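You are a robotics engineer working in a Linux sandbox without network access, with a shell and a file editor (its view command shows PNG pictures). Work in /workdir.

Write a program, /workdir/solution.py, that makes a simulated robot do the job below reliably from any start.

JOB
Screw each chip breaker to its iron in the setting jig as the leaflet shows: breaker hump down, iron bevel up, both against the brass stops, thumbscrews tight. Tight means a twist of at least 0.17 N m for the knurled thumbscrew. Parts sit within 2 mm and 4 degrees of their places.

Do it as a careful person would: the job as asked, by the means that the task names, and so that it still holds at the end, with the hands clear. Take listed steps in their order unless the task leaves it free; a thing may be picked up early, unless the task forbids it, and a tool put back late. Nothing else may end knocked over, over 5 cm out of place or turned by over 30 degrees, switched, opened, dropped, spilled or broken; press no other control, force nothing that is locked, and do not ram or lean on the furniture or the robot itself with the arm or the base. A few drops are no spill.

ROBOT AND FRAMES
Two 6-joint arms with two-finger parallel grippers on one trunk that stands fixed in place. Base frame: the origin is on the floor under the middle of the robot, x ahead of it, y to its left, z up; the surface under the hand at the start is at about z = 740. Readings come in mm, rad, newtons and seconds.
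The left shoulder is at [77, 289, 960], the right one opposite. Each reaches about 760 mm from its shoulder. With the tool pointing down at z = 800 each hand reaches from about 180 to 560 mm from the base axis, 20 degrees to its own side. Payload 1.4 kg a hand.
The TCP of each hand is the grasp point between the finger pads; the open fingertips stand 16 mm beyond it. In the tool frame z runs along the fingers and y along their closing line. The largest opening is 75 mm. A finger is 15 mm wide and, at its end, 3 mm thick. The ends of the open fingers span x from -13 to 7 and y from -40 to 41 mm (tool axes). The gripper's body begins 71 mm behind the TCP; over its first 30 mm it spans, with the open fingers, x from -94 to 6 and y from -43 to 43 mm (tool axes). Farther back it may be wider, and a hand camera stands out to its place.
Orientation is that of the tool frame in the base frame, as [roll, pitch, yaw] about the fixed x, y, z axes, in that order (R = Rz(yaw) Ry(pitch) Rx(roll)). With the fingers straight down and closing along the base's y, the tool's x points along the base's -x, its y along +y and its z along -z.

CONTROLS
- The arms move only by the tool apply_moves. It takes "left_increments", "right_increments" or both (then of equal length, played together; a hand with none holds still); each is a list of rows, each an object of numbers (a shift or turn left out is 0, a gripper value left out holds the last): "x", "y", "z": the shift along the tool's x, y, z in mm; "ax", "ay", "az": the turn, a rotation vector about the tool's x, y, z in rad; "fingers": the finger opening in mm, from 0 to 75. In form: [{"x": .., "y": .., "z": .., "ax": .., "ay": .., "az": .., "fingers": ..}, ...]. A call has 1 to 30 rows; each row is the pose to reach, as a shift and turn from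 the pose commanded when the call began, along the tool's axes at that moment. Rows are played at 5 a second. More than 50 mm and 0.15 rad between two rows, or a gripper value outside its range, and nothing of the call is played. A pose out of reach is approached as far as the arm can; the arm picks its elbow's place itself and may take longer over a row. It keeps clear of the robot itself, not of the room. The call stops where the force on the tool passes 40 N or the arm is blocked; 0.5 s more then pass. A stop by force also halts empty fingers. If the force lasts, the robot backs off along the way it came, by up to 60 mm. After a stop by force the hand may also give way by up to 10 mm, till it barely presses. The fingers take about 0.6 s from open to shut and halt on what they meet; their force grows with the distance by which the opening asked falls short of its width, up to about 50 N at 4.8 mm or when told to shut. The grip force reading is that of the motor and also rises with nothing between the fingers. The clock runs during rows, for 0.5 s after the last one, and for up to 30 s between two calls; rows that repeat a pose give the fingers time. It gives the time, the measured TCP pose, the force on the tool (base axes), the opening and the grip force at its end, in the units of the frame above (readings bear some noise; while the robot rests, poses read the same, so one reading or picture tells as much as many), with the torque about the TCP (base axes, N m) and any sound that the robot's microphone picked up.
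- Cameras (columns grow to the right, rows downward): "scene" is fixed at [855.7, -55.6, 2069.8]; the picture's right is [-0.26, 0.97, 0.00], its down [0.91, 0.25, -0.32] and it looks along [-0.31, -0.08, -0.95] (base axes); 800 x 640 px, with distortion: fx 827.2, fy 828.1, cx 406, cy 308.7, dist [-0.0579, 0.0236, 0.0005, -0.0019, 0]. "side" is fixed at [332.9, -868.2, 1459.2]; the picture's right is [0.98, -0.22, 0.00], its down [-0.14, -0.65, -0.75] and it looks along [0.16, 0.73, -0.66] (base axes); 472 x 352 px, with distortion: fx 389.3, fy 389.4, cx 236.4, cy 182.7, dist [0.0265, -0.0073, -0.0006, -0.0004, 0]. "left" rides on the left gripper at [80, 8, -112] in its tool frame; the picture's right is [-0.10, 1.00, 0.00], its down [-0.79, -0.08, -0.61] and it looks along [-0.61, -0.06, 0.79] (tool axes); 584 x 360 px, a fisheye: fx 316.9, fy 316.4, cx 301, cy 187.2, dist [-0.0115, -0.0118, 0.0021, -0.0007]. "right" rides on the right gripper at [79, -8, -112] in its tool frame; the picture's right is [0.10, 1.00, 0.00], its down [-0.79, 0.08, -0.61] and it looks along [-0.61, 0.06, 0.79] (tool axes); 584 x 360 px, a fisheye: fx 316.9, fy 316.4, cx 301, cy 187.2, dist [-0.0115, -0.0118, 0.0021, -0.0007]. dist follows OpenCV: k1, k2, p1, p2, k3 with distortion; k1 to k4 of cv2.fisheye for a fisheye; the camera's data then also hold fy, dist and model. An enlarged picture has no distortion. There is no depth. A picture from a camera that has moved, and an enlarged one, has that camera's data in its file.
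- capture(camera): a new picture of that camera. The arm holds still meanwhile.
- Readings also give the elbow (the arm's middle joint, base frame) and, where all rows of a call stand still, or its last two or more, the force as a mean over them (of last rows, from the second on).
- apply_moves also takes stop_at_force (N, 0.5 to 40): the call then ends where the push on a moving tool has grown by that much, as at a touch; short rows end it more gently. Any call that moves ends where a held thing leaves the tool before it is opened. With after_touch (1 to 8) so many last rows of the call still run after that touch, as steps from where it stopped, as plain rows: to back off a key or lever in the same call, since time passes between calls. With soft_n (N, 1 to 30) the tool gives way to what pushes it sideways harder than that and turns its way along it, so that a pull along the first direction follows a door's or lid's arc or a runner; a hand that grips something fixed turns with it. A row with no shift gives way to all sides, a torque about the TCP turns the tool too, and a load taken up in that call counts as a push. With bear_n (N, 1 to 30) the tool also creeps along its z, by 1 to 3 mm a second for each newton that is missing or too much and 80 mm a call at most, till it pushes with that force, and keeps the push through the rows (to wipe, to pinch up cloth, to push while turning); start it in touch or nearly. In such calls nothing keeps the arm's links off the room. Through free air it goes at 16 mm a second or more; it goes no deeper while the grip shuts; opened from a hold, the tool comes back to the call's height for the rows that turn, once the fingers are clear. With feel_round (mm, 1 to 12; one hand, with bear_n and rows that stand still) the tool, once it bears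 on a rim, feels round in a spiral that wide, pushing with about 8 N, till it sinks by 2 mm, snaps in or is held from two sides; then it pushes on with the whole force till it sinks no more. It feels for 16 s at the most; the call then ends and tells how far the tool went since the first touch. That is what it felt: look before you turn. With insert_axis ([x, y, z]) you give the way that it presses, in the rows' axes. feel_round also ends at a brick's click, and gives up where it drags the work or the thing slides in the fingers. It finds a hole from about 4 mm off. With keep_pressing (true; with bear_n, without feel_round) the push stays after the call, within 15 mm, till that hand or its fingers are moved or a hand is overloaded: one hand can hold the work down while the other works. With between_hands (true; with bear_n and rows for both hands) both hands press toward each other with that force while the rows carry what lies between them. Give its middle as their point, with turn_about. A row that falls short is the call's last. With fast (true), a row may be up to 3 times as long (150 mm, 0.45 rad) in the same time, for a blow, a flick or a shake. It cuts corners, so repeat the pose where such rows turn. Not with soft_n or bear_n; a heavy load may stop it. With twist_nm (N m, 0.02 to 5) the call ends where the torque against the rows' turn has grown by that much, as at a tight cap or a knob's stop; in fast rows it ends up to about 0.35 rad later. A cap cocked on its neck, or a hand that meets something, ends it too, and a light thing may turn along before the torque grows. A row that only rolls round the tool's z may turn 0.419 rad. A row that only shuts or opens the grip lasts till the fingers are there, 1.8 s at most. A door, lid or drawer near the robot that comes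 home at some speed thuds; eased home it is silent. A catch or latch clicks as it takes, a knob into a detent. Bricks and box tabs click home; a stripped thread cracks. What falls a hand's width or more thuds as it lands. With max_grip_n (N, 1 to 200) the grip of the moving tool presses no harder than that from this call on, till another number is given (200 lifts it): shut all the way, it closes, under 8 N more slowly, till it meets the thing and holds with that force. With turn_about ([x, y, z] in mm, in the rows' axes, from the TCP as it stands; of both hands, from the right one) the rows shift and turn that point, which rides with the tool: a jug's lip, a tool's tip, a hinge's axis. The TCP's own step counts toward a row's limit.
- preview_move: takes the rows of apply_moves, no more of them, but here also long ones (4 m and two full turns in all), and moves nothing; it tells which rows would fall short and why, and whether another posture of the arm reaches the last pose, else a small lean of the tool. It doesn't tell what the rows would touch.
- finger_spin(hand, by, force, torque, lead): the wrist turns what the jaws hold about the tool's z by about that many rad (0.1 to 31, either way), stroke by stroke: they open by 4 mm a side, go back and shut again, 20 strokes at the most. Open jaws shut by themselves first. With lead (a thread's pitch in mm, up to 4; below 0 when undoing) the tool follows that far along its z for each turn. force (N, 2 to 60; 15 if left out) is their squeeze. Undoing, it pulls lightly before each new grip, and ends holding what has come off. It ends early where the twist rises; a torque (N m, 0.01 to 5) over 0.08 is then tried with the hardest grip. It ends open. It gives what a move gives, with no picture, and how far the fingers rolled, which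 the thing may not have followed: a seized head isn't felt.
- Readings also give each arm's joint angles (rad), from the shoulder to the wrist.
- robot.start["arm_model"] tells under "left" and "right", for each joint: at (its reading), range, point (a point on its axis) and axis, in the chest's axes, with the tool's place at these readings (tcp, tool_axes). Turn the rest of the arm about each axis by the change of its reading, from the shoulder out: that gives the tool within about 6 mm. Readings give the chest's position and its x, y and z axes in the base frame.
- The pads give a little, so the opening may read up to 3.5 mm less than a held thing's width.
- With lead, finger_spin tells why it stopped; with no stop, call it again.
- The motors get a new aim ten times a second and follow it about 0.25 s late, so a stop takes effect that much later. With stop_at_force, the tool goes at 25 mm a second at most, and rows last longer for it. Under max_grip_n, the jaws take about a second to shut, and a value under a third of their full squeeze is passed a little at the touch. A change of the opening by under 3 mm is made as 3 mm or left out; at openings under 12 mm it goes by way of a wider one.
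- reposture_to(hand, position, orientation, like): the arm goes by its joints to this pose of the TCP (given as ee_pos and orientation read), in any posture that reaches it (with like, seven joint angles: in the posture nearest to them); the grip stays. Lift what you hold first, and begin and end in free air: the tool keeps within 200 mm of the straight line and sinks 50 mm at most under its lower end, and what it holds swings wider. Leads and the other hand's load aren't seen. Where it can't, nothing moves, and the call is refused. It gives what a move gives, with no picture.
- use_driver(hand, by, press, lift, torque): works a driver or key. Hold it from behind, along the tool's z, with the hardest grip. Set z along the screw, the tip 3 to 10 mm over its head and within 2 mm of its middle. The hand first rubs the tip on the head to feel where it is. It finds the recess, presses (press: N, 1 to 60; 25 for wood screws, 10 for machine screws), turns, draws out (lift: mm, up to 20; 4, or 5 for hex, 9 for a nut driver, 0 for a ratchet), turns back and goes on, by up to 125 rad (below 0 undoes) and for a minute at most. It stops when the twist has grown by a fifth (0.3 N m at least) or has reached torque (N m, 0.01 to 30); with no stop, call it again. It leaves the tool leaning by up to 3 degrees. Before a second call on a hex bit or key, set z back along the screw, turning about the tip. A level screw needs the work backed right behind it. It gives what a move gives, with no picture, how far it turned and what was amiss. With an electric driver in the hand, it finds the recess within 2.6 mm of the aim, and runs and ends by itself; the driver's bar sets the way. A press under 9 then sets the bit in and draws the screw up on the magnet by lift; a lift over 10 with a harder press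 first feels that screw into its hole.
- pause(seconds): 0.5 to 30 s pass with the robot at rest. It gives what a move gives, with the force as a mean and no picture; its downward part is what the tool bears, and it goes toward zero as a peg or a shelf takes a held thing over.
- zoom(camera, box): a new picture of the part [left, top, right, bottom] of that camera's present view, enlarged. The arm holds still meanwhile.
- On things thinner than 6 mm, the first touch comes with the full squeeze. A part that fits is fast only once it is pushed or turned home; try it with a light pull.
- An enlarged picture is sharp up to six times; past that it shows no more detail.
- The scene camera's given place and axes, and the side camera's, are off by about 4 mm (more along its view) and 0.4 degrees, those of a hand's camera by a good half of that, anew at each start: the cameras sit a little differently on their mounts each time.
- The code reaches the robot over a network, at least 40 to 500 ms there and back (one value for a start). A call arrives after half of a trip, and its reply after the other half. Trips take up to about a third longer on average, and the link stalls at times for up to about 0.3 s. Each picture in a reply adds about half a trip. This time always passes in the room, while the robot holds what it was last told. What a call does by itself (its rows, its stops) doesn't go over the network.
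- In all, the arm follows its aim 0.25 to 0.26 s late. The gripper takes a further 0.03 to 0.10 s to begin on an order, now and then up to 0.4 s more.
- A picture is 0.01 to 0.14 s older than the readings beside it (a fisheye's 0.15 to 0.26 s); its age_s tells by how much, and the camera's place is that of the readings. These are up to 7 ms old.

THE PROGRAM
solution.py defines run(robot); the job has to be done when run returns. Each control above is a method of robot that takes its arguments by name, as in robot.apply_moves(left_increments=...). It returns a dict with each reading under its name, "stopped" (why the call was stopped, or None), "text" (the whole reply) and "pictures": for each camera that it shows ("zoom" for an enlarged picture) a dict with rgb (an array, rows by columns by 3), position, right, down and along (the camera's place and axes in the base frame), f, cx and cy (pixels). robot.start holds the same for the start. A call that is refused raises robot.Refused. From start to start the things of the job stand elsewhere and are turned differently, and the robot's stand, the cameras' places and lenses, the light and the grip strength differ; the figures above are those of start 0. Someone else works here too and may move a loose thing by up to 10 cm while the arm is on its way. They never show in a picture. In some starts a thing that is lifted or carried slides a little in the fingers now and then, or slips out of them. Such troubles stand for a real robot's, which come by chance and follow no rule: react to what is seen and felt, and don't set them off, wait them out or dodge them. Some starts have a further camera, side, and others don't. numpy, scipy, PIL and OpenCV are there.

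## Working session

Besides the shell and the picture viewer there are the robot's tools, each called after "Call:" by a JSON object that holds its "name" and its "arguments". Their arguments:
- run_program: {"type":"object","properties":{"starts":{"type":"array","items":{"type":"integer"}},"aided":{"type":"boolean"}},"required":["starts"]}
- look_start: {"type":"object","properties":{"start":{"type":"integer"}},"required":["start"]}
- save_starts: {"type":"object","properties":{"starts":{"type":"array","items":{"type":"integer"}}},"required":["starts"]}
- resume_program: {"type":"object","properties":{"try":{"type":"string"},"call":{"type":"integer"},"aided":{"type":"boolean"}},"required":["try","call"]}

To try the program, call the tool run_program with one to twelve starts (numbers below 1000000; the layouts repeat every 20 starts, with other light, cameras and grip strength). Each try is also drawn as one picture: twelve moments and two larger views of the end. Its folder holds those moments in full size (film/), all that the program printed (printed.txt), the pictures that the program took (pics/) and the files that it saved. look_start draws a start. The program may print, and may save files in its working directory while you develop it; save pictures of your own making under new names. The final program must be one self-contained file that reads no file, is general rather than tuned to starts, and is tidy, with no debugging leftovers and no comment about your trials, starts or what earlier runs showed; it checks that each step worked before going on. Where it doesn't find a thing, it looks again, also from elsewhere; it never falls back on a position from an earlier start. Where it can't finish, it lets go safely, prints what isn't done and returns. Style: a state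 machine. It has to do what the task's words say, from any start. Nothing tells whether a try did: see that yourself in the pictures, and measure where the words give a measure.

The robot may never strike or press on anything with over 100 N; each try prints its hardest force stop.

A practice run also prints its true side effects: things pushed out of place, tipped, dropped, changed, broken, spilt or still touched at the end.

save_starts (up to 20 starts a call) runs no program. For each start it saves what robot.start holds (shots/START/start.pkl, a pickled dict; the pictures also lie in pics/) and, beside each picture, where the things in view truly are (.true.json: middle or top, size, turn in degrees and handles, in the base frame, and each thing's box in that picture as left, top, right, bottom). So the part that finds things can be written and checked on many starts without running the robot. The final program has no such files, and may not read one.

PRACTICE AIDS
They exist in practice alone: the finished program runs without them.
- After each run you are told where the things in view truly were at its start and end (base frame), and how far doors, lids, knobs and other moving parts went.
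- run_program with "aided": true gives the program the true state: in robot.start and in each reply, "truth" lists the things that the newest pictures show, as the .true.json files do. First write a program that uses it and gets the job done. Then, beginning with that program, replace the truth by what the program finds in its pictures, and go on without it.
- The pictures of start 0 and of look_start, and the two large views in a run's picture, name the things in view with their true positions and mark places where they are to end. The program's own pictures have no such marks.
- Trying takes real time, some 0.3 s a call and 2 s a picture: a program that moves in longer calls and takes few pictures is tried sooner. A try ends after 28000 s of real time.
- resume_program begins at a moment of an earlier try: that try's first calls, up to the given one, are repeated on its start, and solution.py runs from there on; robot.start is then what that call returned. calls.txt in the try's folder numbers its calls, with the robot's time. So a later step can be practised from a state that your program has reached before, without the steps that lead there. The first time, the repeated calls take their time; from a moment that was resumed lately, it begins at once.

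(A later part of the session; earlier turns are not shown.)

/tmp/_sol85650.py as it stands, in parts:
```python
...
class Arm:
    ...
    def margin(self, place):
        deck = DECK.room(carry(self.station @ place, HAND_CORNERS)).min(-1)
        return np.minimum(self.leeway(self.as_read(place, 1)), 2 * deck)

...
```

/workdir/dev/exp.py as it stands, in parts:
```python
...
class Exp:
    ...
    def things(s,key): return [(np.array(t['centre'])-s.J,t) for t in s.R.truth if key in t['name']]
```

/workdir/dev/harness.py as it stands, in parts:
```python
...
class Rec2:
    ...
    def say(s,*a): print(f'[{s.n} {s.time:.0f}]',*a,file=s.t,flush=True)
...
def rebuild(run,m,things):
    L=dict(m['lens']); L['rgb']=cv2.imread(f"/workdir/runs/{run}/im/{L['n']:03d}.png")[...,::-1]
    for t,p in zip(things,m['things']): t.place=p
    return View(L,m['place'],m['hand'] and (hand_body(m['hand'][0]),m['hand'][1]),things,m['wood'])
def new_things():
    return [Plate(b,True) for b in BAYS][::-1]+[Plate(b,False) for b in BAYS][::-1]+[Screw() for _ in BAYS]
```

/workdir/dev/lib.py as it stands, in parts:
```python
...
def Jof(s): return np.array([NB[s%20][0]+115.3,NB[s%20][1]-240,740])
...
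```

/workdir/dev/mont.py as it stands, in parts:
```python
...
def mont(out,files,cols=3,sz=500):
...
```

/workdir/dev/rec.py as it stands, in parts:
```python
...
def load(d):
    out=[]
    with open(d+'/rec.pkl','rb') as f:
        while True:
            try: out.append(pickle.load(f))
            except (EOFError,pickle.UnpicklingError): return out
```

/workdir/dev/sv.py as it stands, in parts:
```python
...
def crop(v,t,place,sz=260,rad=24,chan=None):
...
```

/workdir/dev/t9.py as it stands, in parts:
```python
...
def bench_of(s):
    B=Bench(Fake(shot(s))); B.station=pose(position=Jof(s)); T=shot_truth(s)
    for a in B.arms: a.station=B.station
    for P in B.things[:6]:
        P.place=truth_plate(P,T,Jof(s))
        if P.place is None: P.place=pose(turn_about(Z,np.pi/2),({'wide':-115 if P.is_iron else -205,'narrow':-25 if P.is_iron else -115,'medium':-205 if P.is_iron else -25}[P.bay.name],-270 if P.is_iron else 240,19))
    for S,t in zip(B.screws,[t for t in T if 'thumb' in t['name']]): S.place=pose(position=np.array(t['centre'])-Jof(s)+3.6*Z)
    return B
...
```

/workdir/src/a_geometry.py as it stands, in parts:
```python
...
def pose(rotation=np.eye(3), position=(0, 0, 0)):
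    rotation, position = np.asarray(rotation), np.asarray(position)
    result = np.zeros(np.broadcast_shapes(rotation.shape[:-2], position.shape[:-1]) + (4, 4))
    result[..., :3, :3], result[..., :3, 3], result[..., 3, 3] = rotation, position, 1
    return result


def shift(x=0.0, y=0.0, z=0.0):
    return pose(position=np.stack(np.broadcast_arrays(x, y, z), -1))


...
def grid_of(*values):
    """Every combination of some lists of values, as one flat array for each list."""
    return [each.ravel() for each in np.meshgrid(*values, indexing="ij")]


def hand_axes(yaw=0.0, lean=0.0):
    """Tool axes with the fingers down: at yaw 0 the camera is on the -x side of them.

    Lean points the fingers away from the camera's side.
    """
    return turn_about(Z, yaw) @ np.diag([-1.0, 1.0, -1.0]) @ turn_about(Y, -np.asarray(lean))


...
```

```bash
cd /workdir; cat src/e_bench.py
```

```text
# ---------------------------------------------------------------- the bench and the plans

HOVER, FOUND = 30.0, 0.62
Move = namedtuple("Move", "cost thing arm hand goal way")
Stroke = namedtuple("Stroke", "cost arm lean depth yaws")


def clearance(places, points, ground):
    """From 0 to 3: how far the hand's points stay off the station and the things on it."""
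    spots = carry(places, points)
    heights = spots[..., 2] - np.clip(0.12 * (8 - points[:, 2]), 0, 8)
    grade = sum((heights >= ground.at(spots, reach) - 0.1).all(-1) for reach in (1, 3, 5))
    return grade * (LEAFLET.room(carry(places, HAND_CORNERS)).min(-1) > 8)


def effort(arm, hands, points, ground):
    """What it costs to have the hand at each of some places: little with room and reach to spare."""
    cost = np.full(hands.shape[:-2], np.inf)
    fit = (hands[..., 2, 2] < -0.66) & (abs(hands[..., 2, 1]) < 0.36)
    fit[fit] = posture(arm.station @ hands[fit], arm.foot).margin > -25
    if fit.any():
        cost[fit] = np.array([np.inf, 2.0, 0.5, 0])[clearance(hands[fit], points, ground)]
        fit = np.isfinite(cost)
    if fit.any():
        margin = np.minimum(arm.margin(hands[fit]), arm.margin(shift(z=HOVER) @ hands[fit]) + 4)
        cost[fit] += (np.where(margin < 8, np.inf, np.interp(margin, (8, 16, 35), (2, 0.6, 0)))
                      + 15 * hands[fit][:, 2, 1] ** 2 + 12 * (1 + hands[fit][:, 2, 2]) ** 2)
    return cost


def turning(screw, yaws, lean, depth):
    """The hand on an upright screw whose head is at a point."""
    return pose(position=screw) @ gripping(yaws, lean, depth)


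class Bench:
    """What is known of the table, and the ways to look at it and to move over it."""

    def __init__(self, robot):
        self.robot, self.station, self.scene = robot, None, None
        self.arms = [Arm(robot, name) for name in ("left", "right")]
        self.breakers, self.irons = ([Plate(bay, is_iron) for bay in BAYS] for is_iron in (False, True))
        self.screws = [Screw() for _ in BAYS]
        self.things = self.irons[::-1] + self.breakers[::-1] + self.screws
        self.held = self.in_hand = None
        self.chance = np.random.default_rng(1)

    def ground(self, but=None):
        """The relief of the station and of the things known to lie on it."""
        skins = [carry(thing.place, thing.skin) for thing in self.things
                 if thing.place is not None and thing not in (but, self.held)]
        return STATION_RELIEF.with_points(np.concatenate(skins)) if skins else STATION_RELIEF

    # moving

    def travel(self, arm, goal, fingers=None):
        """Up, across and down to a place, as low as is clear, with the other arm out of the way."""
        for other in self.arms:
            if other is not arm:
                self.park(other)
        points = hand_points(arm.opening, max(arm.opening, fingers or 0))
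        if self.held:
            points = np.r_[points, carry(self.in_hand, self.held.skin[::40])]
        ground, start = self.ground(), arm.place
        for height in min(start[2, 3], goal[2, 3]) + np.array([0, 10, 20, 35, 55, 80, 110, 150, 200]):
            first, last = arm.raised(start, height), arm.raised(goal, height)
            route = arm.route(arm.as_read(first), arm.as_read(last), 25.0)
            spots = carry(inverse(arm.station) @ moved(route, arm.stray(route)), points)
            spare = 6 + np.minimum(0.08 * np.linalg.norm(route[:, :3, 3] - arm.read[:3, 3], axis=1), 14)
            if ((spots[..., 2] - ground.at(spots, 10)).min(1) > spare).all() and (
                    LEAFLET.room(spots).min() > 3
                    and arm.leeway(route).min() > min(0, arm.leeway(arm.read))):
                break
        else:
            raise Trouble(f"no clear way for the {arm.name} arm")
        if apart(start, first)[0] > 4:
            arm.go(first, pace=25)
        arm.go(last, fingers)
        if apart(last, goal)[0] > 1:
            arm.go(goal, pace=20)

    def park(self, arm):
        if apart(arm.read, arm.parking)[0] > 40:
            if self.station is not None and arm.place[2, 3] < 150:
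                arm.go(arm.raised(arm.place, 170), pace=25)
            arm.go_read(arm.parking, fingers=60)

    # looking

    def look(self, arm):
        """A picture of a hand's camera, which also tells where that hand truly is."""
        if self.held:
            self.held.place = arm.place @ self.in_hand
        view = arm.view(self.things)
        view.matched = arm.learn(view)
        if self.held:
            self.held.place = arm.place @ self.in_hand
        return view

    def closer_look(self, arm, view, thing):
        """An enlarged picture of a small thing; a plate is seen well enough as it is."""
        if isinstance(thing, Plate):
            return view
        return arm.view(self.things, view.box_round(thing.place[:3, 3], 26))

    def look_at(self, spot, arms=None, gap=110.0):
        """Points a hand's camera at a spot, each time from a somewhat different side."""
        yaw, lean, gaps = grid_of(np.arange(-180, 180, 15) * DEG, np.array([-10, 5, 20]) * DEG,
                                  (gap, gap - 30, gap + 40))
        hands = pose(hand_axes(yaw, lean), spot) @ shift(z=-gaps)
        marks, ground, options = STATION_EDGES[0][::25], self.ground(), []
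        for arm in arms or self.arms:
            seen = carry(inverse(hands @ arm.mount), marks)
            share = (abs(seen[..., :2]) < seen[..., 2:] * (1.1, 0.55)).all(-1).mean(1)
            lowest = carry(hands, hand_points(60, 60))
            cost = (effort(arm, hands, hand_points(60, 60), ground) - 2 * np.sqrt(share)
                    + abs(gaps - gap) / 60 + 1.2 * self.chance.random(len(hands))
                    + np.where((lowest[..., 2] - ground.at(lowest, 10)).min(1) < 25, np.inf, 0)
                    + (apart(arm.read, arm.parking)[0] < 40))
            options.append((cost.min(), arm, hands[cost.argmin()]))
        cost, arm, hand = min(options, key=lambda option: option[0])
        if np.isinf(cost):
            raise Trouble("no hand can be brought to look there")
        self.travel(arm, hand)
        return arm, self.look(arm)

    def overview(self):
        """A picture of the scene camera with both arms parked. The first finds the station."""
        for arm in self.arms:
            self.park(arm)
        picture = self.robot.capture(camera="scene")["pictures"]["scene"]
        camera, pivot = camera_place(picture), pose(position=STATION_MIDDLE)
        if self.scene is None:
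            views = [View(picture, inverse(guess) @ camera) for guess in station_guesses(picture)]
            fits = [match_station(view, pivot, spread_of(4, 8, 0.6, 1.2)) for view in views]
            fit, view = max(zip(fits, views), key=lambda each: each[0].matched)
            if fit.share < 0.3:
                raise Trouble("the setting jig isn't to be seen")
            station = camera @ inverse(view.place)
            self.station = pose(turn_about(Z, turn_vector(station[:3, :3])[2]),
                                (*station[:2, 3], TABLE_HEIGHT))
            for arm in self.arms:
                arm.station = self.station
            self.scene = (view.place @ inverse(camera), view.wood_colour())
        return View(picture, self.scene[0] @ camera, None, self.things, self.scene[1])

    def enlarged(self, overview, spot, radius):
        picture = self.robot.zoom(camera="scene", box=overview.box_round(spot, radius))["pictures"]["zoom"]
        view = View(picture, self.scene[0] @ camera_place(picture), None, self.things, self.scene[1])
        match_station(view, pose(position=spot), spread_of(1, 1, 0.05, 0.2), 0)
        return view

    def notice(self, view, things):
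        """Looks in a view for those of some things whose place isn't known."""
        for thing in things:
            if thing.place is None and view.wood is not None:
                sighting = thing.sighting(view, self.ground())
                if sighting.rating > FOUND:
                    thing.place = sighting.place

    # planning

    def efforts(self, thing, place, ground):
        """The cost of each arm's every way to hold the thing at a place, and the hand's places."""
        hands, points = place @ thing.holds, hand_points(thing.width, thing.opening)
        costs = np.stack([effort(arm, hands, points, ground) for arm in self.arms])
        return costs.min(2), hands[np.arange(len(hands)), costs.argmin(2)]

    def next_move(self, thing, goals, wavering=0.0):
        """The first move of the best plan that brings a thing to one of some goals."""
        ground = self.ground(but=thing)
        places = [thing.place] + list(goals)
        costs, hands = zip(*(self.efforts(thing, place, ground) for place in places))
        own = thing.hold_costs + wavering * self.chance.random(costs[0].shape)
        costs, drags = np.array(costs), []
        if (costs[0] + costs[1:] + own).min() > 3:
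            drags = self.drags(thing, ground) if isinstance(thing, Plate) else []
            places += thing.rests(ground) + [drag.goal for drag in drags]
            costs = np.r_[costs, np.reshape([self.efforts(thing, place, ground)[0]
                                             for place in places[len(costs):]], (-1, *own.shape))]
        to_go = np.full(len(places), np.inf)
        for _ in range(3):
            to_go[1:1 + len(goals)] = 0
            ends = costs + to_go[:, None, None] + own
            ends[len(places) - len(drags):] = np.inf
            to_go = 3 + (costs + ends.min(0)).min((1, 2))
        totals = costs[0] + ends[1:]
        goal, arm, way = np.unravel_index(totals.argmin(), totals.shape)
        moves = [Move(totals.min(), thing, self.arms[arm], hands[0][arm, way], places[goal + 1], way)]
        moves += [drag._replace(cost=drag.cost + rest - 3)
                  for drag, rest in zip(drags, to_go[len(places) - len(drags):])]
        return min(moves, key=lambda move: move.cost)

    @staticmethod
    def adjusted(move, planned):
        """The move with its hand carried along to where the thing has now been seen."""
        thing = move.thing
        change = change_between(planned, thing.place)
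        if isinstance(thing, Screw):
            change[3:] = np.cross(planned[:3, 2], thing.place[:3, 2])
        return move._replace(hand=moved(planned, change) @ inverse(planned) @ move.hand)

    def drags(self, plate, ground):
        """Moves that draw a plate toward the robot under the fingertips, over what it lies on."""
        aside, yaw, lean = grid_of((-12, 0, 12), np.arange(-45, 46, 15) * DEG,
                                   np.array([10, 20, 28, 35, 42]) * DEG)
        spots = carry(plate.place, np.outer(aside, Y))
        hands = pose(hand_axes(yaw, lean), spots + Z) @ shift(x=-7.0, z=-FINGERTIP)
        points, moves = hand_points(30, 30), []
        for arm in self.arms:
            start = effort(arm, hands, points, ground) + yaw ** 2 + abs(aside) / 40
            for distance in np.arange(15, 200, 15):
                goal = shift(x=-distance) @ plate.place
                firm = plate.lies_firmly(goal[None].copy(), ground)[0]
                if not firm or ground.at(carry(goal, plate.dots), 8).max() > goal[2, 3] - 1.5:
                    break
                cost = start + effort(arm, shift(x=-distance) @ hands, points, ground) / 2
                if np.isfinite(cost.min()) and distance >= 30:
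                    moves.append(Move(1 + cost.min() / 2 + distance / 200, plate, arm,
                                      hands[cost.argmin()], goal, None))
        return moves

    def best_stroke(self, screw, wavering=0.0):
        """The arm, lean and sweep of the hand with which a screw in the jig is best turned."""
        ground, options = self.ground(but=screw), []
        head = np.r_[screw.place[:2, 3], Screw.TIGHT_HEIGHT]
        points = hand_points(screw.width, screw.opening)
        for arm, lean in product(self.arms, np.array([12, 20, 27, 33, 38, 43]) * DEG):
            depth = (4.6 - 6 * np.sin(lean)) / np.cos(lean)
            heading = posture(self.station @ turning(head, 0, lean, depth), arm.foot).joints[0]
            yaws = heading + np.arange(100, -101, -5) * DEG
            costs = effort(arm, turning(head + Z, yaws, lean, depth), points, ground)
            for first, count in product(range(len(yaws)), range(6, 28, 3)):
                if first + count < len(yaws):
                    sweep = slice(first, first + count + 1)
                    cost = 30 / count + costs[sweep].max() / 2 + abs(yaws[sweep].mean() - heading) / 3
                    options.append(Stroke(cost + wavering * self.chance.random(), arm, lean, depth,
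                                          yaws[sweep]))
        return min(options, key=lambda option: option.cost)
```

```bash
cd /workdir; cat src/f_job.py
```

```text
# -------------------------------------------------------------------------------- the job

SEARCH_SPOTS = np.array([(-270, 110, 10), (-270, -110, 10), (-260, 0, 10), (-110, 0, 25),
                         (-120, 200, 15), (-120, -210, 15), (-280, 280, 10), (-280, -280, 10)], float)
TWIST, TIGHT = 0.3, 0.17
MOST_TROUBLES, MOST_MOVES = 25, 70


class Job:
    """The state machine: each state is a method that does one step and returns the next state."""

    def __init__(self, robot):
        self.robot, self.bench = robot, Bench(robot)
        self.move = self.screw = None
        self.troubles = self.moves = self.searches = 0
        self.setbacks = {thing: 0 for thing in self.bench.things}
        self.checked = []

    def run(self):
        state = self.get_bearings
        while state:
            try:
                state = state()
            except (Trouble, self.robot.Refused) as trouble:
                print(f"{state.__name__}: {trouble}")
                self.troubles += 1
                if state == self.give_up:
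                    break
                state = self.recover if self.troubles < MOST_TROUBLES else self.give_up
        self.report()

    # finding the way about

    def get_bearings(self):
        """Finds the station and the plates, and learns where each hand truly is."""
        bench = self.bench
        bench.notice(bench.overview(), bench.things[:6])
        for arm in bench.arms:
            matches = 0
            for spot, gap in (((-140, 40, 20), 150), ((-130, 150, 15), 110), ((-90, 0, 20), 110),
                              ((-180, 0, 15), 170), ((-130, 80, 15), 130)):
                if matches < 3:
                    matches += bench.look_at(np.multiply(spot, (1, arm.side, 1)), [arm], gap)[1].matched
            if matches < 2:
                raise Trouble(f"the {arm.name} hand's camera doesn't make out the jig")
        return self.choose

    def due(self):
        """The things that the leaflet's present step still asks for."""
        bench = self.bench
        for step in (bench.breakers, bench.irons):
            if not all(plate.seated for plate in step):
                return [plate for plate in step if not plate.seated]
            if step not in self.checked:
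                return []
        return [screw for screw in bench.screws if not screw.tight]

    def goals(self, thing):
        if isinstance(thing, Plate):
            return [thing.seat]
        taken = [screw.bay for screw in self.bench.screws if screw is not thing]
        return [self.hole(plate) for plate in self.bench.breakers if plate.bay not in taken]

    @staticmethod
    def hole(breaker):
        """The place of a screw that stands on the first turn of a breaker's thread."""
        middle = carry(breaker.seat, (breaker.front - Plate.HOLE_BACK) * X)
        return shift(*middle[:2], Screw.TIGHT_HEIGHT + Screw.TURNS * Screw.PITCH)

    def choose(self):
        """Picks the next move."""
        due = self.due()
        if not due:
            return self.check_jig
        if self.moves > MOST_MOVES:
            return self.give_up
        for thing in due:
            if isinstance(thing, Screw) and thing.seated:
                self.screw = thing
                return self.tighten
        if any(thing.place is None for thing in due) and self.searches < 3:
            return self.search
        best = None
        for thing in sorted((each for each in due if each.place is not None),
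                            key=lambda each: (self.setbacks[each], each.place[0, 3])):
            move = self.bench.next_move(thing, self.goals(thing), min(self.setbacks[thing], 3) / 2)
            best = min(move, best or move, key=lambda each: each.cost)
            if best.cost < 4:
                break
        if best is None or np.isinf(best.cost):
            for thing in due:
                thing.place = None
            self.searches = 0
            raise Trouble(f"no way is known to fetch the {due[0].name}")
        self.move, self.moves = best, self.moves + 1
        return self.approach

    def search(self):
        """Looks for what is missing: from above, and with the hands' cameras from several sides."""
        bench, due = self.bench, self.due()
        self.searches += 1
        if isinstance(due[0], Plate):
            bench.notice(bench.overview(), bench.things[:6])
        for spot in SEARCH_SPOTS:
            if any(thing.place is None for thing in due):
                bench.notice(bench.look_at(spot)[1], due)
        if all(thing.place is not None for thing in due):
            self.searches = 0
        else:
            bench.notice(bench.enlarged(bench.overview(), STATION_MIDDLE, 260), due)
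        return self.choose

    def sight(self, arm, thing):
        """Measures a lying thing anew from where the hand is; tells whether it was seen."""
        bench = self.bench
        view, ground = bench.look(arm), bench.ground(but=thing)
        sighting = thing.sighting(bench.closer_look(arm, view, thing), ground, thing.place)
        if sighting.rating < FOUND:
            sighting = thing.sighting(view, ground)
        thing.place = sighting.place if sighting.rating > FOUND else None
        return thing.place is not None

    # moving a thing

    def approach(self):
        """Brings the hand over the thing and makes sure that it still lies as planned for."""
        bench, (_, thing, arm, hand, _, way) = self.bench, self.move
        planned = thing.place
        bench.travel(arm, shift(z=HOVER) @ hand, 30 if way is None else thing.opening)
        if not self.sight(arm, thing):
            raise Trouble(f"the {thing.name} is no longer where it was")
        self.move = bench.next_move(thing, self.goals(thing), min(self.setbacks[thing], 3) / 2) \
            if self.has_strayed(thing, planned) else bench.adjusted(self.move, planned)
        if np.isinf(self.move.cost):
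            return self.choose
        if (self.move.arm is not arm or (self.move.way is None) != (way is None)
                or np.dot(apart(self.move.hand, hand), (1, 60)) > 20):
            self.moves += 1
            return self.approach if self.moves <= MOST_MOVES else self.give_up
        return self.drag if way is None else self.grasp

    @staticmethod
    def has_strayed(thing, planned):
        axis = 0 if isinstance(thing, Plate) else 2
        return (apart(thing.place, planned)[0] > 2.5
                or np.linalg.norm((thing.place - planned)[:3, axis]) > 4 * DEG)

    def come_down(self):
        """Lowers the hand to just over its place on the thing, by a last look at both."""
        bench, (_, thing, arm, hand, _, _) = self.bench, self.move
        planned = thing.place
        arm.go(shift(z=14) @ hand, pace=12)
        if not self.sight(arm, thing) or apart(thing.place, planned)[0] > 6:
            raise Trouble(f"the {thing.name} has moved")
        self.move = bench.adjusted(self.move, planned)
        arm.settle(shift(z=14) @ self.move.hand)
        return self.move.hand

    def drag(self):
        """Draws a plate that lies too far off toward the robot."""
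        hand = self.come_down()
        _, plate, arm, _, goal, _ = self.move
        before, pull = plate.place, shift(x=goal[0, 3] - plate.place[0, 3] - 3)
        arm.go(shift(z=-8) @ hand, pace=4)
        arm.go(pull @ shift(z=-8) @ hand, pace=7)
        plate.place = goal
        arm.go(pull @ shift(z=HOVER) @ hand, pace=10)
        if not self.sight(arm, plate) or apart(plate.place, before)[0] < 8:
            raise Trouble(f"the {plate.name} didn't follow the fingers")
        return self.choose

    def grasp(self):
        hand = self.come_down()
        bench, (_, thing, arm, _, _, _) = self.bench, self.move
        arm.go(hand, pace=4)
        arm.settle(hand, tries=2)
        arm.grip(0, thing.GRIP_FORCE)
        bench.held, bench.in_hand = thing, inverse(arm.place) @ thing.place
        bench.in_hand[1, 3] = 0
        thing.seated = False
        self.check_hold()
        arm.go(shift(z=HOVER - 5) @ hand, pace=7)
        self.measure_hold()
        return self.carry

    def check_hold(self):
        thing, arm = self.bench.held, self.move.arm
        if not -3.5 < arm.opening - thing.width < 3:
            raise Trouble(f"the {thing.name} isn't in the fingers: they are {arm.opening:.1f} mm apart")

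    def measure_hold(self):
        """Sees how the thing now sits in the fingers."""
        bench, arm = self.bench, self.move.arm
        self.check_hold()
        thing, view = bench.held, bench.look(arm)
        view = bench.closer_look(arm, view, thing)
        axes = np.kron(np.eye(2), arm.place[:3, :3])
        for slide, pitch in ((1.5, 2), (8, 10)):
            spread = np.diag([slide, 1.5, slide, 1.5 * DEG, pitch * DEG, 1.5 * DEG]) ** 2
            place, rating = thing.measure(view, thing.place, axes @ spread @ axes.T)
            if rating > FOUND:
                thing.place, bench.in_hand = place, inverse(arm.place) @ place
                return
        raise Trouble(f"the {thing.name} can't be made out in the fingers")

    def landing(self):
        """The hand's place that puts the held thing at its goal, or at a rest if that has none."""
        bench, (_, thing, arm, _, goal, _) = self.bench, self.move
        ground, points = bench.ground(), hand_points(thing.width, thing.opening)
        spins = pose(turn_about(Z, np.arange(0, 360, 10 if isinstance(thing, Screw) else 360) * DEG))
        for goals in (lambda: [goal], lambda: thing.rests(ground)):
            places = (np.reshape(goals(), (-1, 1, 4, 4)) @ spins).reshape(-1, 4, 4)
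            hands = places @ inverse(bench.in_hand)
            costs = (effort(arm, shift(z=2) @ hands, points, ground)
                     + np.array([np.dot(apart(hand, arm.place), (0.003, 0.3)) for hand in hands]))
            if np.isfinite(costs).any():
                self.move = self.move._replace(goal=places[costs.argmin()])
                return hands[costs.argmin()]
        raise Trouble(f"the {thing.name} sits too badly in the fingers")

    def carry(self):
        """Brings the held thing to just over its goal."""
        bench, arm = self.bench, self.move.arm
        for _ in range(4):
            hand = self.landing()
            bench.travel(arm, shift(z=HOVER - 8) @ hand)
            self.measure_hold()
            if np.dot(apart(self.landing(), hand), (1, 60)) < 15:
                break
        for _ in range(3):
            over = shift(z=11 if isinstance(bench.held, Plate) else 6) @ self.landing()
            arm.go(over, pace=6)
            arm.settle(over)
            self.measure_hold()
            if np.dot(apart(self.landing(), over) * np.array([0, 1]), (1, 60)) < 3:
                break
        return self.set_down

    def set_down(self):
        """Lowers the held thing into its place and lets go. A plate is slid up to its stop."""
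        bench, arm = self.bench, self.move.arm
        hand, thing, goal = self.landing(), bench.held, self.move.goal
        at_goal = any(apart(goal, each)[0] < 1 for each in self.goals(thing))
        if isinstance(thing, Plate) and at_goal:
            pivot = shift(x=thing.front - 26)
            tipped = goal @ pivot @ pose(turn_about(Y, 2.2 * DEG * (not thing.is_iron))) @ inverse(pivot)
            back = shift(x=-1.2 if thing.is_iron else -2.5) @ tipped @ inverse(bench.in_hand)
            arm.settle(shift(z=11) @ back)
            arm.go(shift(z=-0.5) @ back, pace=3)
            arm.go(shift(x=2.5, z=-1) @ tipped @ inverse(bench.in_hand), pace=2)
            arm.go(shift(x=2, z=-2.5) @ hand, pace=2)
        else:
            arm.settle(shift(z=6) @ hand, within=0.5)
            arm.go(shift(z=-1.5) @ hand, pace=2)
        self.check_hold()
        arm.grip(thing.opening)
        bench.held, thing.place = None, goal
        arm.go(shift(z=HOVER - 10) @ hand, pace=7)
        if not self.sight(arm, thing):
            raise Trouble(f"the {thing.name} isn't where it was put")
        if at_goal:
            self.judge(thing)
            if not thing.seated:
                self.setbacks[thing] += 1
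        return self.choose

    def judge(self, thing):
        """Notes whether a thing, as last seen, sits in its place in the jig."""
        if isinstance(thing, Plate):
            off = carry(thing.place, thing.corners) - carry(thing.seat, thing.corners)
            thing.seated = bool(np.linalg.norm(off, axis=1).max() < 2.0)
            thing.place = thing.seat if thing.seated else thing.place
        else:
            bays = [plate.bay for plate in self.bench.breakers if thing.place[2, 2] > np.cos(8 * DEG)
                    and np.linalg.norm((self.hole(plate) - thing.place)[:3, 3] * (1, 1, 0.3)) < 2.2]
            thing.seated, thing.bay = bool(bays), bays[0] if bays else None

    # screwing down

    def tighten(self):
        """Turns a screw that stands in its hole, stroke by stroke, till it has twice stood the twist."""
        bench, screw = self.bench, self.screw
        cost, arm, lean, depth, yaws = bench.best_stroke(screw, min(self.setbacks[screw], 2) / 2)
        if np.isinf(cost):
            raise Trouble("no hand has room to turn the thumbscrew")
        self.move = Move(cost, screw, arm, None, None, None)
        head, turns, stops = screw.place[:3, 3].copy(), 0.0, 0
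        head[2] = Screw.TIGHT_HEIGHT + Screw.TURNS * Screw.PITCH
        bench.travel(arm, shift(z=HOVER - 10) @ turning(head, yaws[0], lean, depth), screw.opening)
        bench.look(arm)
        for stroke in range(int(2 * np.pi * (Screw.TURNS + 1.5) / np.ptp(yaws)) + 4):
            head[2] = Screw.TIGHT_HEIGHT + max(Screw.TURNS - turns - 0.5, 0) * Screw.PITCH
            hands = turning(head, yaws, lean, depth)
            if stroke == 0:
                arm.go(hands[0], pace=5)
            if stroke < 2 or stroke % 3 == 0:
                bench.look(arm)
            arm.settle(hands[0], tries=2)
            arm.grip(0)
            if abs(arm.opening - screw.width) > 3:
                raise Trouble("the thumbscrew isn't between the fingers")
            before = arm.read
            stopped = arm.follow(arm.as_read(hands[1:]), twist_nm=TWIST)
            swept = apart(before, arm.read)[1]
            turns += swept / (2 * np.pi)
            stops = (stops + 1 if swept < 15 * DEG else 1) if "torque" in (stopped or "") else 0
            arm.grip(screw.opening)
            if stops >= 2:
                break
            back = hands[:max(int(swept / abs(yaws[1] - yaws[0])), 1)][::-1]
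            arm.follow(arm.as_read(back))
        arm.go(shift(z=HOVER - 10) @ arm.place, pace=7)
        screw.place = pose(position=head)
        if not self.sight(arm, screw):
            raise Trouble("the thumbscrew is gone from its hole")
        self.judge(screw)
        screw.tight = screw.seated and stops >= 2
        if not screw.tight:
            screw.seated = False
            raise Trouble("the thumbscrew didn't come tight")
        return self.choose

    # checking and ending

    def check_jig(self):
        """With the arms away, sees from above that all plates laid so far sit in their places."""
        bench = self.bench
        step = bench.irons if bench.breakers in self.checked else bench.breakers
        view = bench.enlarged(bench.overview(), np.array([-100.0, -5, 28]), 135)
        for plate in step:
            place, rating = plate.measure(view, plate.seat, spread_of(2, 0.3, 0.3, 1.5))
            plate.place = place if rating > FOUND - 0.15 else None
            plate.seated = False
            if plate.place is not None:
                self.judge(plate)
        if all(plate.seated for plate in step):
            if step in self.checked:
                return None
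            self.checked.append(step)
        return self.choose

    def let_go(self):
        """Lowers whatever is held onto what lies below, opens the fingers and lifts the hand."""
        bench, arm = self.bench, self.move.arm
        thing = bench.held
        if thing and arm.opening > 8:
            spots = carry(arm.place, np.r_[carry(bench.in_hand, thing.skin[::20]),
                                           hand_points(arm.opening, arm.opening)])
            drop = (spots[:, 2] - bench.ground().at(spots)).min() - 3
            if drop > 1:
                arm.go(shift(z=-drop) @ arm.place, pace=4)
        if thing:
            bench.held = thing.place = None
        arm.grip(min(max(arm.opening + 12, 36), 75))
        arm.go(arm.raised(arm.place, max(arm.place[2, 3] + 15, 75)), pace=10)

    def recover(self):
        if self.bench.station is None or any(arm.wood is None for arm in self.bench.arms):
            return self.get_bearings
        if self.move:
            self.setbacks[self.move.thing] += 1
            self.let_go()
            self.move = None
        return self.choose

    def give_up(self):
        if self.move:
            self.let_go()
        for arm in self.bench.arms:
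            self.bench.park(arm)

    def report(self):
        bench = self.bench
        left = [f"the {plate.name} isn't in its place" for plate in bench.breakers + bench.irons
                if not plate.seated]
        left += [f"no thumbscrew is tight in the {bay.name} bay" for bay in BAYS
                 if not any(screw.tight and screw.bay is bay for screw in bench.screws)]
        print("Not done: " + "; ".join(left) if left else "All three chip breakers are screwed on.")


def run(robot):
    Job(robot).run()
```

```bash
cd /workdir; cat dev/harness.py dev/lib.py dev/sv.py dev/t9.py dev/lg; cat solution.py
```

```text
import os; os.environ['OMP_NUM_THREADS']=os.environ['OPENBLAS_NUM_THREADS']='1'
import lib,pickle,copy,traceback,sys,time,io
from lib import *
cv2.setNumThreads(1)
class Rec2:
    def __init__(s,robot):
        s._r=robot; s.start=robot.start; s.Refused=robot.Refused; s.n=0; s.f=open('rec.pkl','wb'); s.t=open('log.txt','w'); s.truth=robot.start.get('truth') or []; s.t0=time.time(); s.time=0; s.seen={}
    def put(s,kind,data): pickle.dump((s.n,kind,data),s.f); s.f.flush()
    def say(s,*a): print(f'[{s.n} {s.time:.0f}]',*a,file=s.t,flush=True)
    def __getattr__(s,name):
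        def call(**k):
            r=getattr(s._r,name)(**k); s.n+=1; s.time=r.get('time_s',s.time)
            if r.get('truth'): s.truth=r['truth']
            if r.get('stopped'): s.say('STOPPED',r['stopped'][:90])
            for l in r['text'].split('\n'):
                if 'out of reach' in l or l and not l.startswith(('left','right','time_s','chest','taken','stopped','stops so','truth')) and 'f, cx and cy' not in l: s.say('TEXT',l[:160])
            for c,p in (r.get('pictures') or {}).items(): p['n']=s.n; os.makedirs('im',exist_ok=True); cv2.imwrite(f'im/{s.n:03d}.png',p['rgb'][...,::-1],[cv2.IMWRITE_PNG_COMPRESSION,1])
            s.put('call',(name,k,{a:b for a,b in r.items() if a not in('pictures','text')})); return r
        return call
def f3(p):
    return '(%.1f %.1f %.1f'%tuple(p[:3,3])+' y%.1f t%.1f@%.0f)'%(np.arctan2(p[1,0],p[0,0])/DEG,np.arccos(np.clip(p[2,2],-1,1))/DEG,np.arctan2(p[1,2],p[0,2])/DEG)
def fh(p):
    return '(%.0f %.0f %.0f'%tuple(p[:3,3])+' yaw%.0f lean%.0f cant%.0f)'%(np.arctan2(-p[0,1],p[1,1])/DEG,np.arcsin(-p[2,0])/DEG,np.arcsin(p[2,1])/DEG)
def tname(t): return t.name.replace('chip breaker','B').replace('iron','I').replace('thumb','')
def meta(v): return dict(lens={k:x for k,x in v.lens.items() if k!='rgb'},place=v.place,hand=v.hand and (getattr(v,'opening',36),v.hand[1]),wood=v.wood,things=[t.place for t in v.things])
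def main(robot,s0=None,resume=None,patch=None):
    R=Rec2(robot); J0=None
    cwd=os.getcwd(); 
    try: s0=int(cwd.split('start')[-1].split('_')[0]) if s0 is None else s0
    except Exception: pass
    if resume:
        R.start=shot(s0%20); job=Job(R); snap=[(n,d) for n,k,d in load('/workdir/runs/'+resume[0]) if k=='snap' and n==resume[1]][-1][1]; R.n=resume[1]
        restore(job,snap); first=snap['state']
    else: job=Job(R); first=None
    B=job.bench; J0=Jof(s0)
    def tru(t,p):
        c=[x for x in R.truth if x['name'].replace('plane ','').replace('knurled ','')==t.name]
        if not c or p is None: return ''
        x=min(c,key=lambda x:np.linalg.norm(x['centre']-J0-p[:3,3])); q=x['centre']-J0
        return 'true(%.0f %.0f %.0f y%.0f t%s top%.0f)'%(*q,x['yaw']+180,x.get('tilt'),x['foot_top_z'][1]-740)
    def wrap(cls,name,after):
        f=getattr(cls,name)
        def g(self,*a,**k):
            r=f(self,*a,**k); after(self,r,*a,**k); return r
        setattr(cls,name,g)
    depth=[0]
    def aft_meas(t,r,view,start,spread):
        if sys._getframe(2).f_code.co_name!='sighting':
            c=change_between(start,r.place); R.say('  measure',tname(t),f3(r.place),'r%.2f'%r.rating,'d',c[:3].round(1),(c[3:]/DEG).round(1),tru(t,r.place)); R.put('measure',dict(view=meta(view),thing=B.things.index(t),start=start,spread=spread,result=tuple(r)))
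    wrap(Thing,'measure',aft_meas)
    def aft_sight(t,r,view,ground,near=None):
        R.say('  sighting',tname(t),'near' if near is not None else 'any',r.place is not None and f3(r.place),'r%.2f'%r.rating,tru(t,r.place)); R.put('sighting',dict(view=meta(view),thing=B.things.index(t),near=near,result=tuple(r)))
    wrap(Plate,'sighting',aft_sight); wrap(Screw,'sighting',aft_sight)
    def aft_view(a,v,*x): v.opening=a.opening
    wrap(Arm,'view',aft_view)
    ms=lib.match_station; last=[None]
    def ms2(*a,**k): last[0]=ms(*a,**k); return last[0]
    lib.match_station=ms2
    ln=Arm.learn
    def learn(a,v):
        b=a.place; m=meta(v); st={k:copy.deepcopy(x) for k,x in a.__dict__.items() if k!='robot'}; ok=ln(a,v); c=change_between(b,a.place); R.say('  learn',a.name[0],'ok' if ok else 'FAIL',last[0].matched,'%.2f'%last[0].share,c[:3].round(1),(c[3:]/DEG).round(1),fh(a.place)); R.put('learn',dict(view=m,arm=st,ok=ok,place=v.place)); return ok
    Arm.learn=learn
    def aft_grip(a,r,o,*x,**k):
        if o==0: R.say('  grip %.1f'%a.opening)
    wrap(Arm,'grip',aft_grip)
    def aft_follow(a,r,reads,fingers=None,**k):
        if 'twist_nm' in k: R.say('  stroke',fh(a.place),'T',a.torque.round(2),'F',a.force.round(0),tru(job.screw,job.screw.place))
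    wrap(Arm,'follow',aft_follow)
    for name in STATES:
        def mk(name,f):
            def g(self):
                m=self.move; t=time.process_time()
                if name in('choose','tighten','carry','set_down','grasp'): R.put('snap',snapshot(job,name))
                R.say(name.upper(),*((tname(m.thing),m.arm.name[0],'c%.1f'%m.cost,fh(m.hand),'->',f3(m.goal),'drag' if m.way is None else '') if name in('approach','grasp','drag') else ()))
                try: return f(self)
                except (Trouble,R.Refused) as e: R.say('TROUBLE',name,str(e)[:200]); raise
            g.__name__=name; setattr(Job,name,g)
        mk(name,getattr(Job,name))
    if first: job.get_bearings=getattr(job,first)
    if patch: patch(job,R)
    try: job.run()
    except Exception: R.say('CRASH',traceback.format_exc()); raise
    R.say('END troubles',job.troubles,'moves',job.moves,'tight',sum(s.tight for s in B.screws),'real %.0f cpu %.0f'%(time.time()-R.t0,time.process_time()))
STATES=[n for n in('get_bearings','choose','search','approach','drag','grasp','carry','set_down','tighten','check_jig','recover','give_up','nudge','turn_over') if hasattr(Job,n)]
class P(pickle.Pickler):
    def persistent_id(s,o): return s.ids.get(id(o))
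class U(pickle.Unpickler):
    def persistent_load(s,k): return s.objs[k]
def objs(job): B=job.bench; return [job,job.robot,B,*B.arms,*B.things,*BAYS,B.breakers,B.irons,B.screws,B.things,B.arms]
def snapshot(job,state):
    O=objs(job); f=io.BytesIO(); p=P(f); p.ids={id(o):i+1 for i,o in enumerate(O)}
    skip=('holds','skin','dots','rims','body','hulls','corners','hold_costs','seat','get_bearings')
    p.dump([{k:v for k,v in o.__dict__.items() if k not in skip} if hasattr(o,'__dict__') and o is not job.robot else None for o in O]); return dict(state=state,data=f.getvalue())
def restore(job,snap):
    O=objs(job); u=U(io.BytesIO(snap['data'])); u.objs={i+1:o for i,o in enumerate(O)}
    for o,d in zip(O,u.load()):
        if d: o.__dict__.update(d)
def rebuild(run,m,things):
    L=dict(m['lens']); L['rgb']=cv2.imread(f"/workdir/runs/{run}/im/{L['n']:03d}.png")[...,::-1]
    for t,p in zip(things,m['things']): t.place=p
    return View(L,m['place'],m['hand'] and (hand_body(m['hand'][0]),m['hand'][1]),things,m['wood'])
def new_things():
    return [Plate(b,True) for b in BAYS][::-1]+[Plate(b,False) for b in BAYS][::-1]+[Screw() for _ in BAYS]
import glob,sys,pickle,json,time
_src=''.join(open(f).read() for f in sorted(glob.glob('/workdir/src/[a-z]_*.py')))
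import os; _p=f"/tmp/_sol{abs(hash(len(_src)))}.py"; open(_p,"w").write(_src); exec(compile(_src,_p,"exec"),globals())
np.set_printoptions(linewidth=200,suppress=True,precision=2)
from mont import mont
def shot(s): return pickle.load(open(f'/workdir/shots/{s}/start.pkl','rb'))
def shot_truth(s):
    T=[]
    for f in glob.glob(f'/workdir/shots/{s}/pics/*.true.json'):
        t=json.load(open(f)); t=t if isinstance(t,list) else t.get('things',t)
        T+=[x for x in t if not any(y['centre']==x['centre'] for y in T)]
    return T
NB={0:(510,110),1:(510,160),2:(460,160),3:(360,160),4:(560,60),5:(410,110),6:(460,110),7:(510,260),8:(410,110),9:(410,160),10:(510,60),11:(460,110),12:(510,160),13:(460,210),14:(410,210),15:(460,110),16:(460,210),17:(560,210),18:(510,110),19:(460,160)}
def Jof(s): return np.array([NB[s%20][0]+115.3,NB[s%20][1]-240,740])
def overlay(view,pts,sc=1,im=None,col=(0,255,0)):
    if im is None: im=cv2.resize(np.uint8(view.rgb[...,::-1]),None,fx=sc,fy=sc,interpolation=cv2.INTER_CUBIC)
    if len(pts):
      for u in (view.pixels(pts)+.5)*sc-.5:
        if abs(u).max()<5000: cv2.circle(im,(int(round(u[0]*16)),int(round(u[1]*16))),12,col,-1,cv2.LINE_AA,4)
    return im
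from rec import load
def views_of(run):
    L=load('/workdir/runs/'+run); pics={}; out=[]; truth=None; wood={}
    for n,k,d in L:
        if k=='call':
            truth=d[2].get('truth') or truth
            if d[2].get('pictures'): pics[n]=list(d[2]['pictures'].values())[0]
        if k=='view':
            v=View(pics[n],d['place'],(hand_body(d['opening']),inverse(d['mount'])) if 'mount' in d else None,[])
            if d['arm'] not in wood: wood[d['arm']]=v.wood_colour()
            v.wood=wood[d['arm']]; v.n=n; v.d=d; v.truth=truth; v.tag=d['tag']; out.append(v)
    return out
def truth_plate(P,truth,J):
    t=[t for t in truth if t['name']==P.name.replace(' iron',' plane iron')]
    if not t: return None
    t=t[0]; c=np.array(t['centre'])-J; return pose(turn_about(Z,(t['yaw']+180)*DEG),(c[0],c[1],t['foot_top_z'][1]-740))
PLATES=[Plate(b,i) for i in(False,True) for b in BAYS]
def show(v,items,sc=1,im=None):
    for th,pl in items:
        for ch,e in th.outlines(v,pl): im=overlay(v,carry(pl,th.visible(v,pl,e).points),sc,im,(0,255,0) if ch.ndim==2 else (255,0,255))
    return im if im is not None else overlay(v,[],sc)
from harness import *
def crop(v,t,place,sz=260,rad=24,chan=None):
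    c=v.pixels(place[:3,3]); h=rad*v.lens['f']/np.linalg.norm(place[:3,3]-v.place[:3,3]); k=sz/(2*h)
    M=np.array([[k,0,sz/2-k*c[0]],[0,k,sz/2-k*c[1]]])
    src=v.lens['rgb'][...,::-1].copy() if chan is None else cv2.cvtColor(np.uint8(np.clip(80+2.5*chan,0,255)),cv2.COLOR_GRAY2BGR)
    im=cv2.warpAffine(src,M,(sz,sz),flags=cv2.INTER_CUBIC)
    if t is not None:
        for ch,e in t.outlines(v,place):
            for u in v.pixels(carry(place,t.visible(v,place,e).points))@M[:,:2].T+M[:,2]: cv2.circle(im,(int(u[0]*16),int(u[1]*16)),14,(0,255,0) if ch.ndim==2 else (255,0,255),-1,cv2.LINE_AA,4)
    return im
if __name__=='__main__':
    run=os.path.basename(glob.glob('/workdir/runs/'+sys.argv[1]+'*')[0]); ns=list(map(int,sys.argv[2:])); TH=new_things(); ims=[]; seen=set()
    for n,k,d in load('/workdir/runs/'+run):
        if k in('measure','sighting') and n in ns and d['result'][0] is not None:
            key=(n,*np.round(d['result'][0][:2,3]/15))
            if key in seen: continue
            seen.add(key); v=rebuild(run,d['view'],TH); t=TH[d['thing']]; p=d['result'][0]; rad=24 if isinstance(t,Screw) else 90
            a=crop(v,t,p,rad=rad); cv2.putText(a,f"{n} r{d['result'][1]:.2f}",(2,14),0,.5,(255,255,0),1); ims.append(np.vstack([a,crop(v,None,p,rad=rad,chan=np.float32(v.brass if isinstance(t,Screw) else v.steel))]))
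    mont('/workdir/v/s.png',ims,6,520)
from lib import *
class Fake:
    def __init__(s,st): s.start=st
def bench_of(s):
    B=Bench(Fake(shot(s))); B.station=pose(position=Jof(s)); T=shot_truth(s)
    for a in B.arms: a.station=B.station
    for P in B.things[:6]:
        P.place=truth_plate(P,T,Jof(s))
        if P.place is None: P.place=pose(turn_about(Z,np.pi/2),({'wide':-115 if P.is_iron else -205,'narrow':-25 if P.is_iron else -115,'medium':-205 if P.is_iron else -25}[P.bay.name],-270 if P.is_iron else 240,19))
    for S,t in zip(B.screws,[t for t in T if 'thumb' in t['name']]): S.place=pose(position=np.array(t['centre'])-Jof(s)+3.6*Z)
    return B
if __name__=='__main__':
  for s in map(int,sys.argv[1:]):
    B=bench_of(s); o=[]; t=time.time()
    for step in (B.breakers,B.irons):
        for P in sorted(step,key=lambda p:p.place[0,3]):
            q=[]
            for k in range(4):
                m=B.next_move(P,[P.seat]); q.append(f"{m.cost:.1f}{m.arm.name[0]}"+('' if m.goal is P.seat else f"{'D' if m.way is None else ''}({m.goal[0,3]:.0f},{m.goal[1,3]:.0f})")); P.place=m.goal
                if m.goal is P.seat or np.isinf(m.cost): break
            P.place=P.seat; o.append(P.name[0]+':'+'>'.join(q))
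    for S,b in zip(B.screws,B.breakers):
        S.place=Job.hole(b); k=B.best_stroke(S); o.append(f"{k.arm.name[0]}{k.lean/DEG:.0f}/{np.ptp(k.yaws)/DEG:.0f}/{k.cost:.1f}")
    print(s,Jof(s)[:2].round(),*o,'%.0fs'%(time.time()-t),flush=True)
#!/bin/bash
# lg RUN FROM TO [pattern-to-drop]
awk -v a=$2 -v b=$3 '{n=substr($1,2)+0; if(n>=a&&n<=b)print}' /workdir/runs/$1*/log.txt | grep -v "${4:-learn . ok\|CHOOSE$}" | cut -c1-${W:-165}
import sys; sys.path.insert(0,'/workdir/dev')
from harness import *
def patch(job,R):
    B=job.bench; s0=int(os.getcwd().split('start')[-1])
    def choose():
        T=[t for t in R.start['truth'] if 'thumb' in t['name']]
        T=[t for t in shot_truth(s0%20) if 'thumb' in t['name']]
        for t,S in zip(T,B.screws): S.place=pose(position=np.array(t['centre'])-Jof(s0)+3*Z)
        for i,(t,S) in enumerate(zip(T,B.screws)):
            for k,gap in enumerate((110,90,70,60,50)):
                B.chance=type('C',(),{'random':staticmethod(lambda n,g=np.random.default_rng(k+7*i+s0):3*g.random(n))})
                try:
                    a,v=B.look_at(S.place[:3,3],None if k else B.arms,gap); z=B.closer_look(a,v,S); R.put('data',dict(plain=meta(v),zoom=meta(z),screw=i,truth=t,J=Jof(s0),ok=v.matched))
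                except Trouble as e: R.say('TROUBLE',e)
    job.choose=choose
def run(robot): main(robot,patch=patch)
```

View /workdir/start0/pics/000_scene.png

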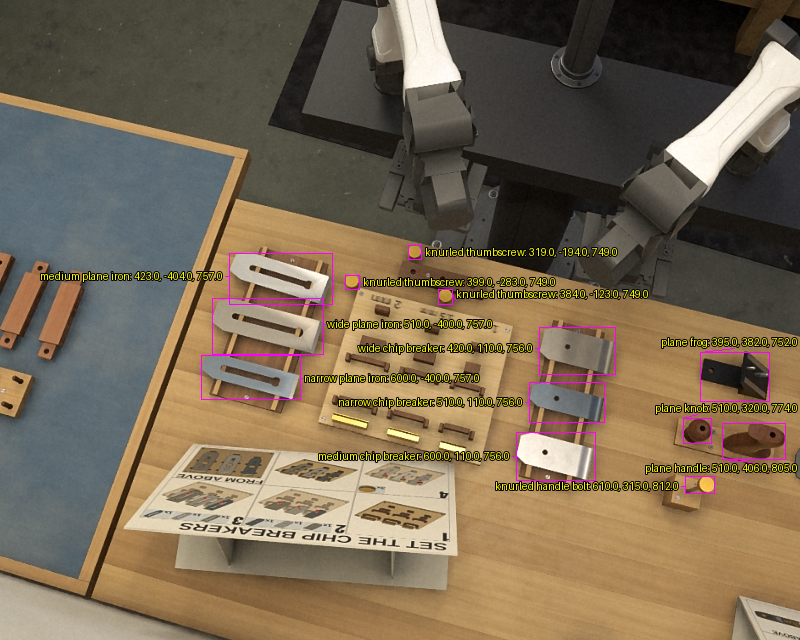

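```bash
cd /workdir; python3 - <<'E'
import re
s=open('dev/harness.py').read()
s=s.replace("    B=job.bench; J0=Jof(s0)\n","    B=job.bench; J0=Jof(s0)\n    lib.print=lambda *a: R.say('PRINT',*a)\n")
s=s.replace("    R.say('END troubles'","    print('troubles',job.troubles,'moves',job.moves,'seated',sum(p.seated for p in B.things[:6]),'tight',sum(s.tight for s in B.screws),'t %.0f'%R.time)\n    R.say('END troubles'")
open('dev/harness.py','w').write(s)
E
cat > dev/t10.py <<'E'
from t9 import *
for s in map(int,sys.argv[1:]):
    B=bench_of(s); out=[]
    for arm in B.arms:
        for spot, gap in (((-140, 40, 20), 150), ((-130, 150, 15), 110), ((-90, 0, 20), 110),((-180, 0, 15), 170), ((-130, 80, 15), 130)):
            spot=np.multiply(spot,(1,arm.side,1))
            yaw, lean, gaps = grid_of(np.arange(-180, 180, 15) * DEG, np.array([-10, 5, 20,32,42]) * DEG,(gap, gap - 30, gap + 40))
            hands = pose(hand_axes(yaw, lean), spot) @ shift(z=-gaps)
            m=arm.margin(hands); i=m.argmax(); out.append(f'{m[i]:.0f}/{lean[i]/DEG:.0f}')
    print(s,Jof(s)[:2],*out)
E
cd dev; python3 t10.py 0 1 3 4 7 10 12 17 18
```

```text
0 [ 625.3 -130. ] 160/42 156/32 106/42 158/42 161/42 150/32 155/32 161/32 136/32 154/32
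1 [625.3 -80. ] 157/42 161/32 135/42 154/42 155/42 158/32 152/32 157/42 139/32 158/32
3 [475.3 -80. ] 147/32 140/20 160/32 144/32 150/20 122/20 128/5 146/20 117/20 121/20
4 [ 675.3 -180. ] 115/42 158/42 38/42 123/42 126/42 159/32 160/32 160/42 145/32 161/32
7 [625.3  20. ] 155/32 157/32 160/42 151/32 157/32 161/32 160/32 158/42 157/32 160/32
10 [ 625.3 -180. ] 148/42 161/42 73/42 148/42 160/42 146/32 154/32 161/32 138/20 149/20
12 [625.3 -80. ] 157/42 161/32 135/42 154/42 155/42 158/32 152/32 157/42 139/32 158/32
17 [675.3 -30. ] 160/42 155/32 125/42 155/42 159/42 152/42 160/32 154/42 160/32 153/32
18 [ 625.3 -130. ] 160/42 156/32 106/42 158/42 161/42 150/32 155/32 161/32 136/32 154/32
```

```bash
cd /workdir; cat > dev/t11.py <<'E'
from sv import *
TH=new_things(); ims=[]
for run in sys.argv[1:]:
  for n,k,d in load('/workdir/runs/'+run):
    if k=='data':
        v=rebuild(run,d['zoom'],TH); t=TH[6+d['screw']]; a=crop(v,None,t.place,sz=200,rad=24); cv2.putText(a,f"{n} t{d['truth'].get('tilt')}",(2,14),0,.5,(255,255,0),1); ims.append(a)
mont('/workdir/v/s.png',ims,8,200)
E
cd dev; python3 t11.py 020_start45 020_start69; cat mont.py
```

```text
import cv2,numpy as np,sys
def mont(out,files,cols=3,sz=500):
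    I=[]
    for f in files:
        i=cv2.imread(f) if isinstance(f,str) else f
        s=sz/max(i.shape[:2]); i=cv2.resize(i,None,fx=s,fy=s,interpolation=cv2.INTER_AREA if s<1 else cv2.INTER_CUBIC)
        if isinstance(f,str): cv2.putText(i,f.split('/')[-1][:-4],(4,14),0,0.5,(255,255,0),1)
        I.append(i)
    h=max(i.shape[0] for i in I); w=max(i.shape[1] for i in I)
    rows=(len(I)+cols-1)//cols; M=np.zeros((rows*h,cols*w,3),np.uint8)
    for k,i in enumerate(I): M[k//cols*h:k//cols*h+i.shape[0],k%cols*w:k%cols*w+i.shape[1]]=i
    cv2.imwrite(out,M)
if __name__=='__main__': mont('/workdir/v/'+sys.argv[1]+'.png',sys.argv[4:],int(sys.argv[2]),int(sys.argv[3]))
```

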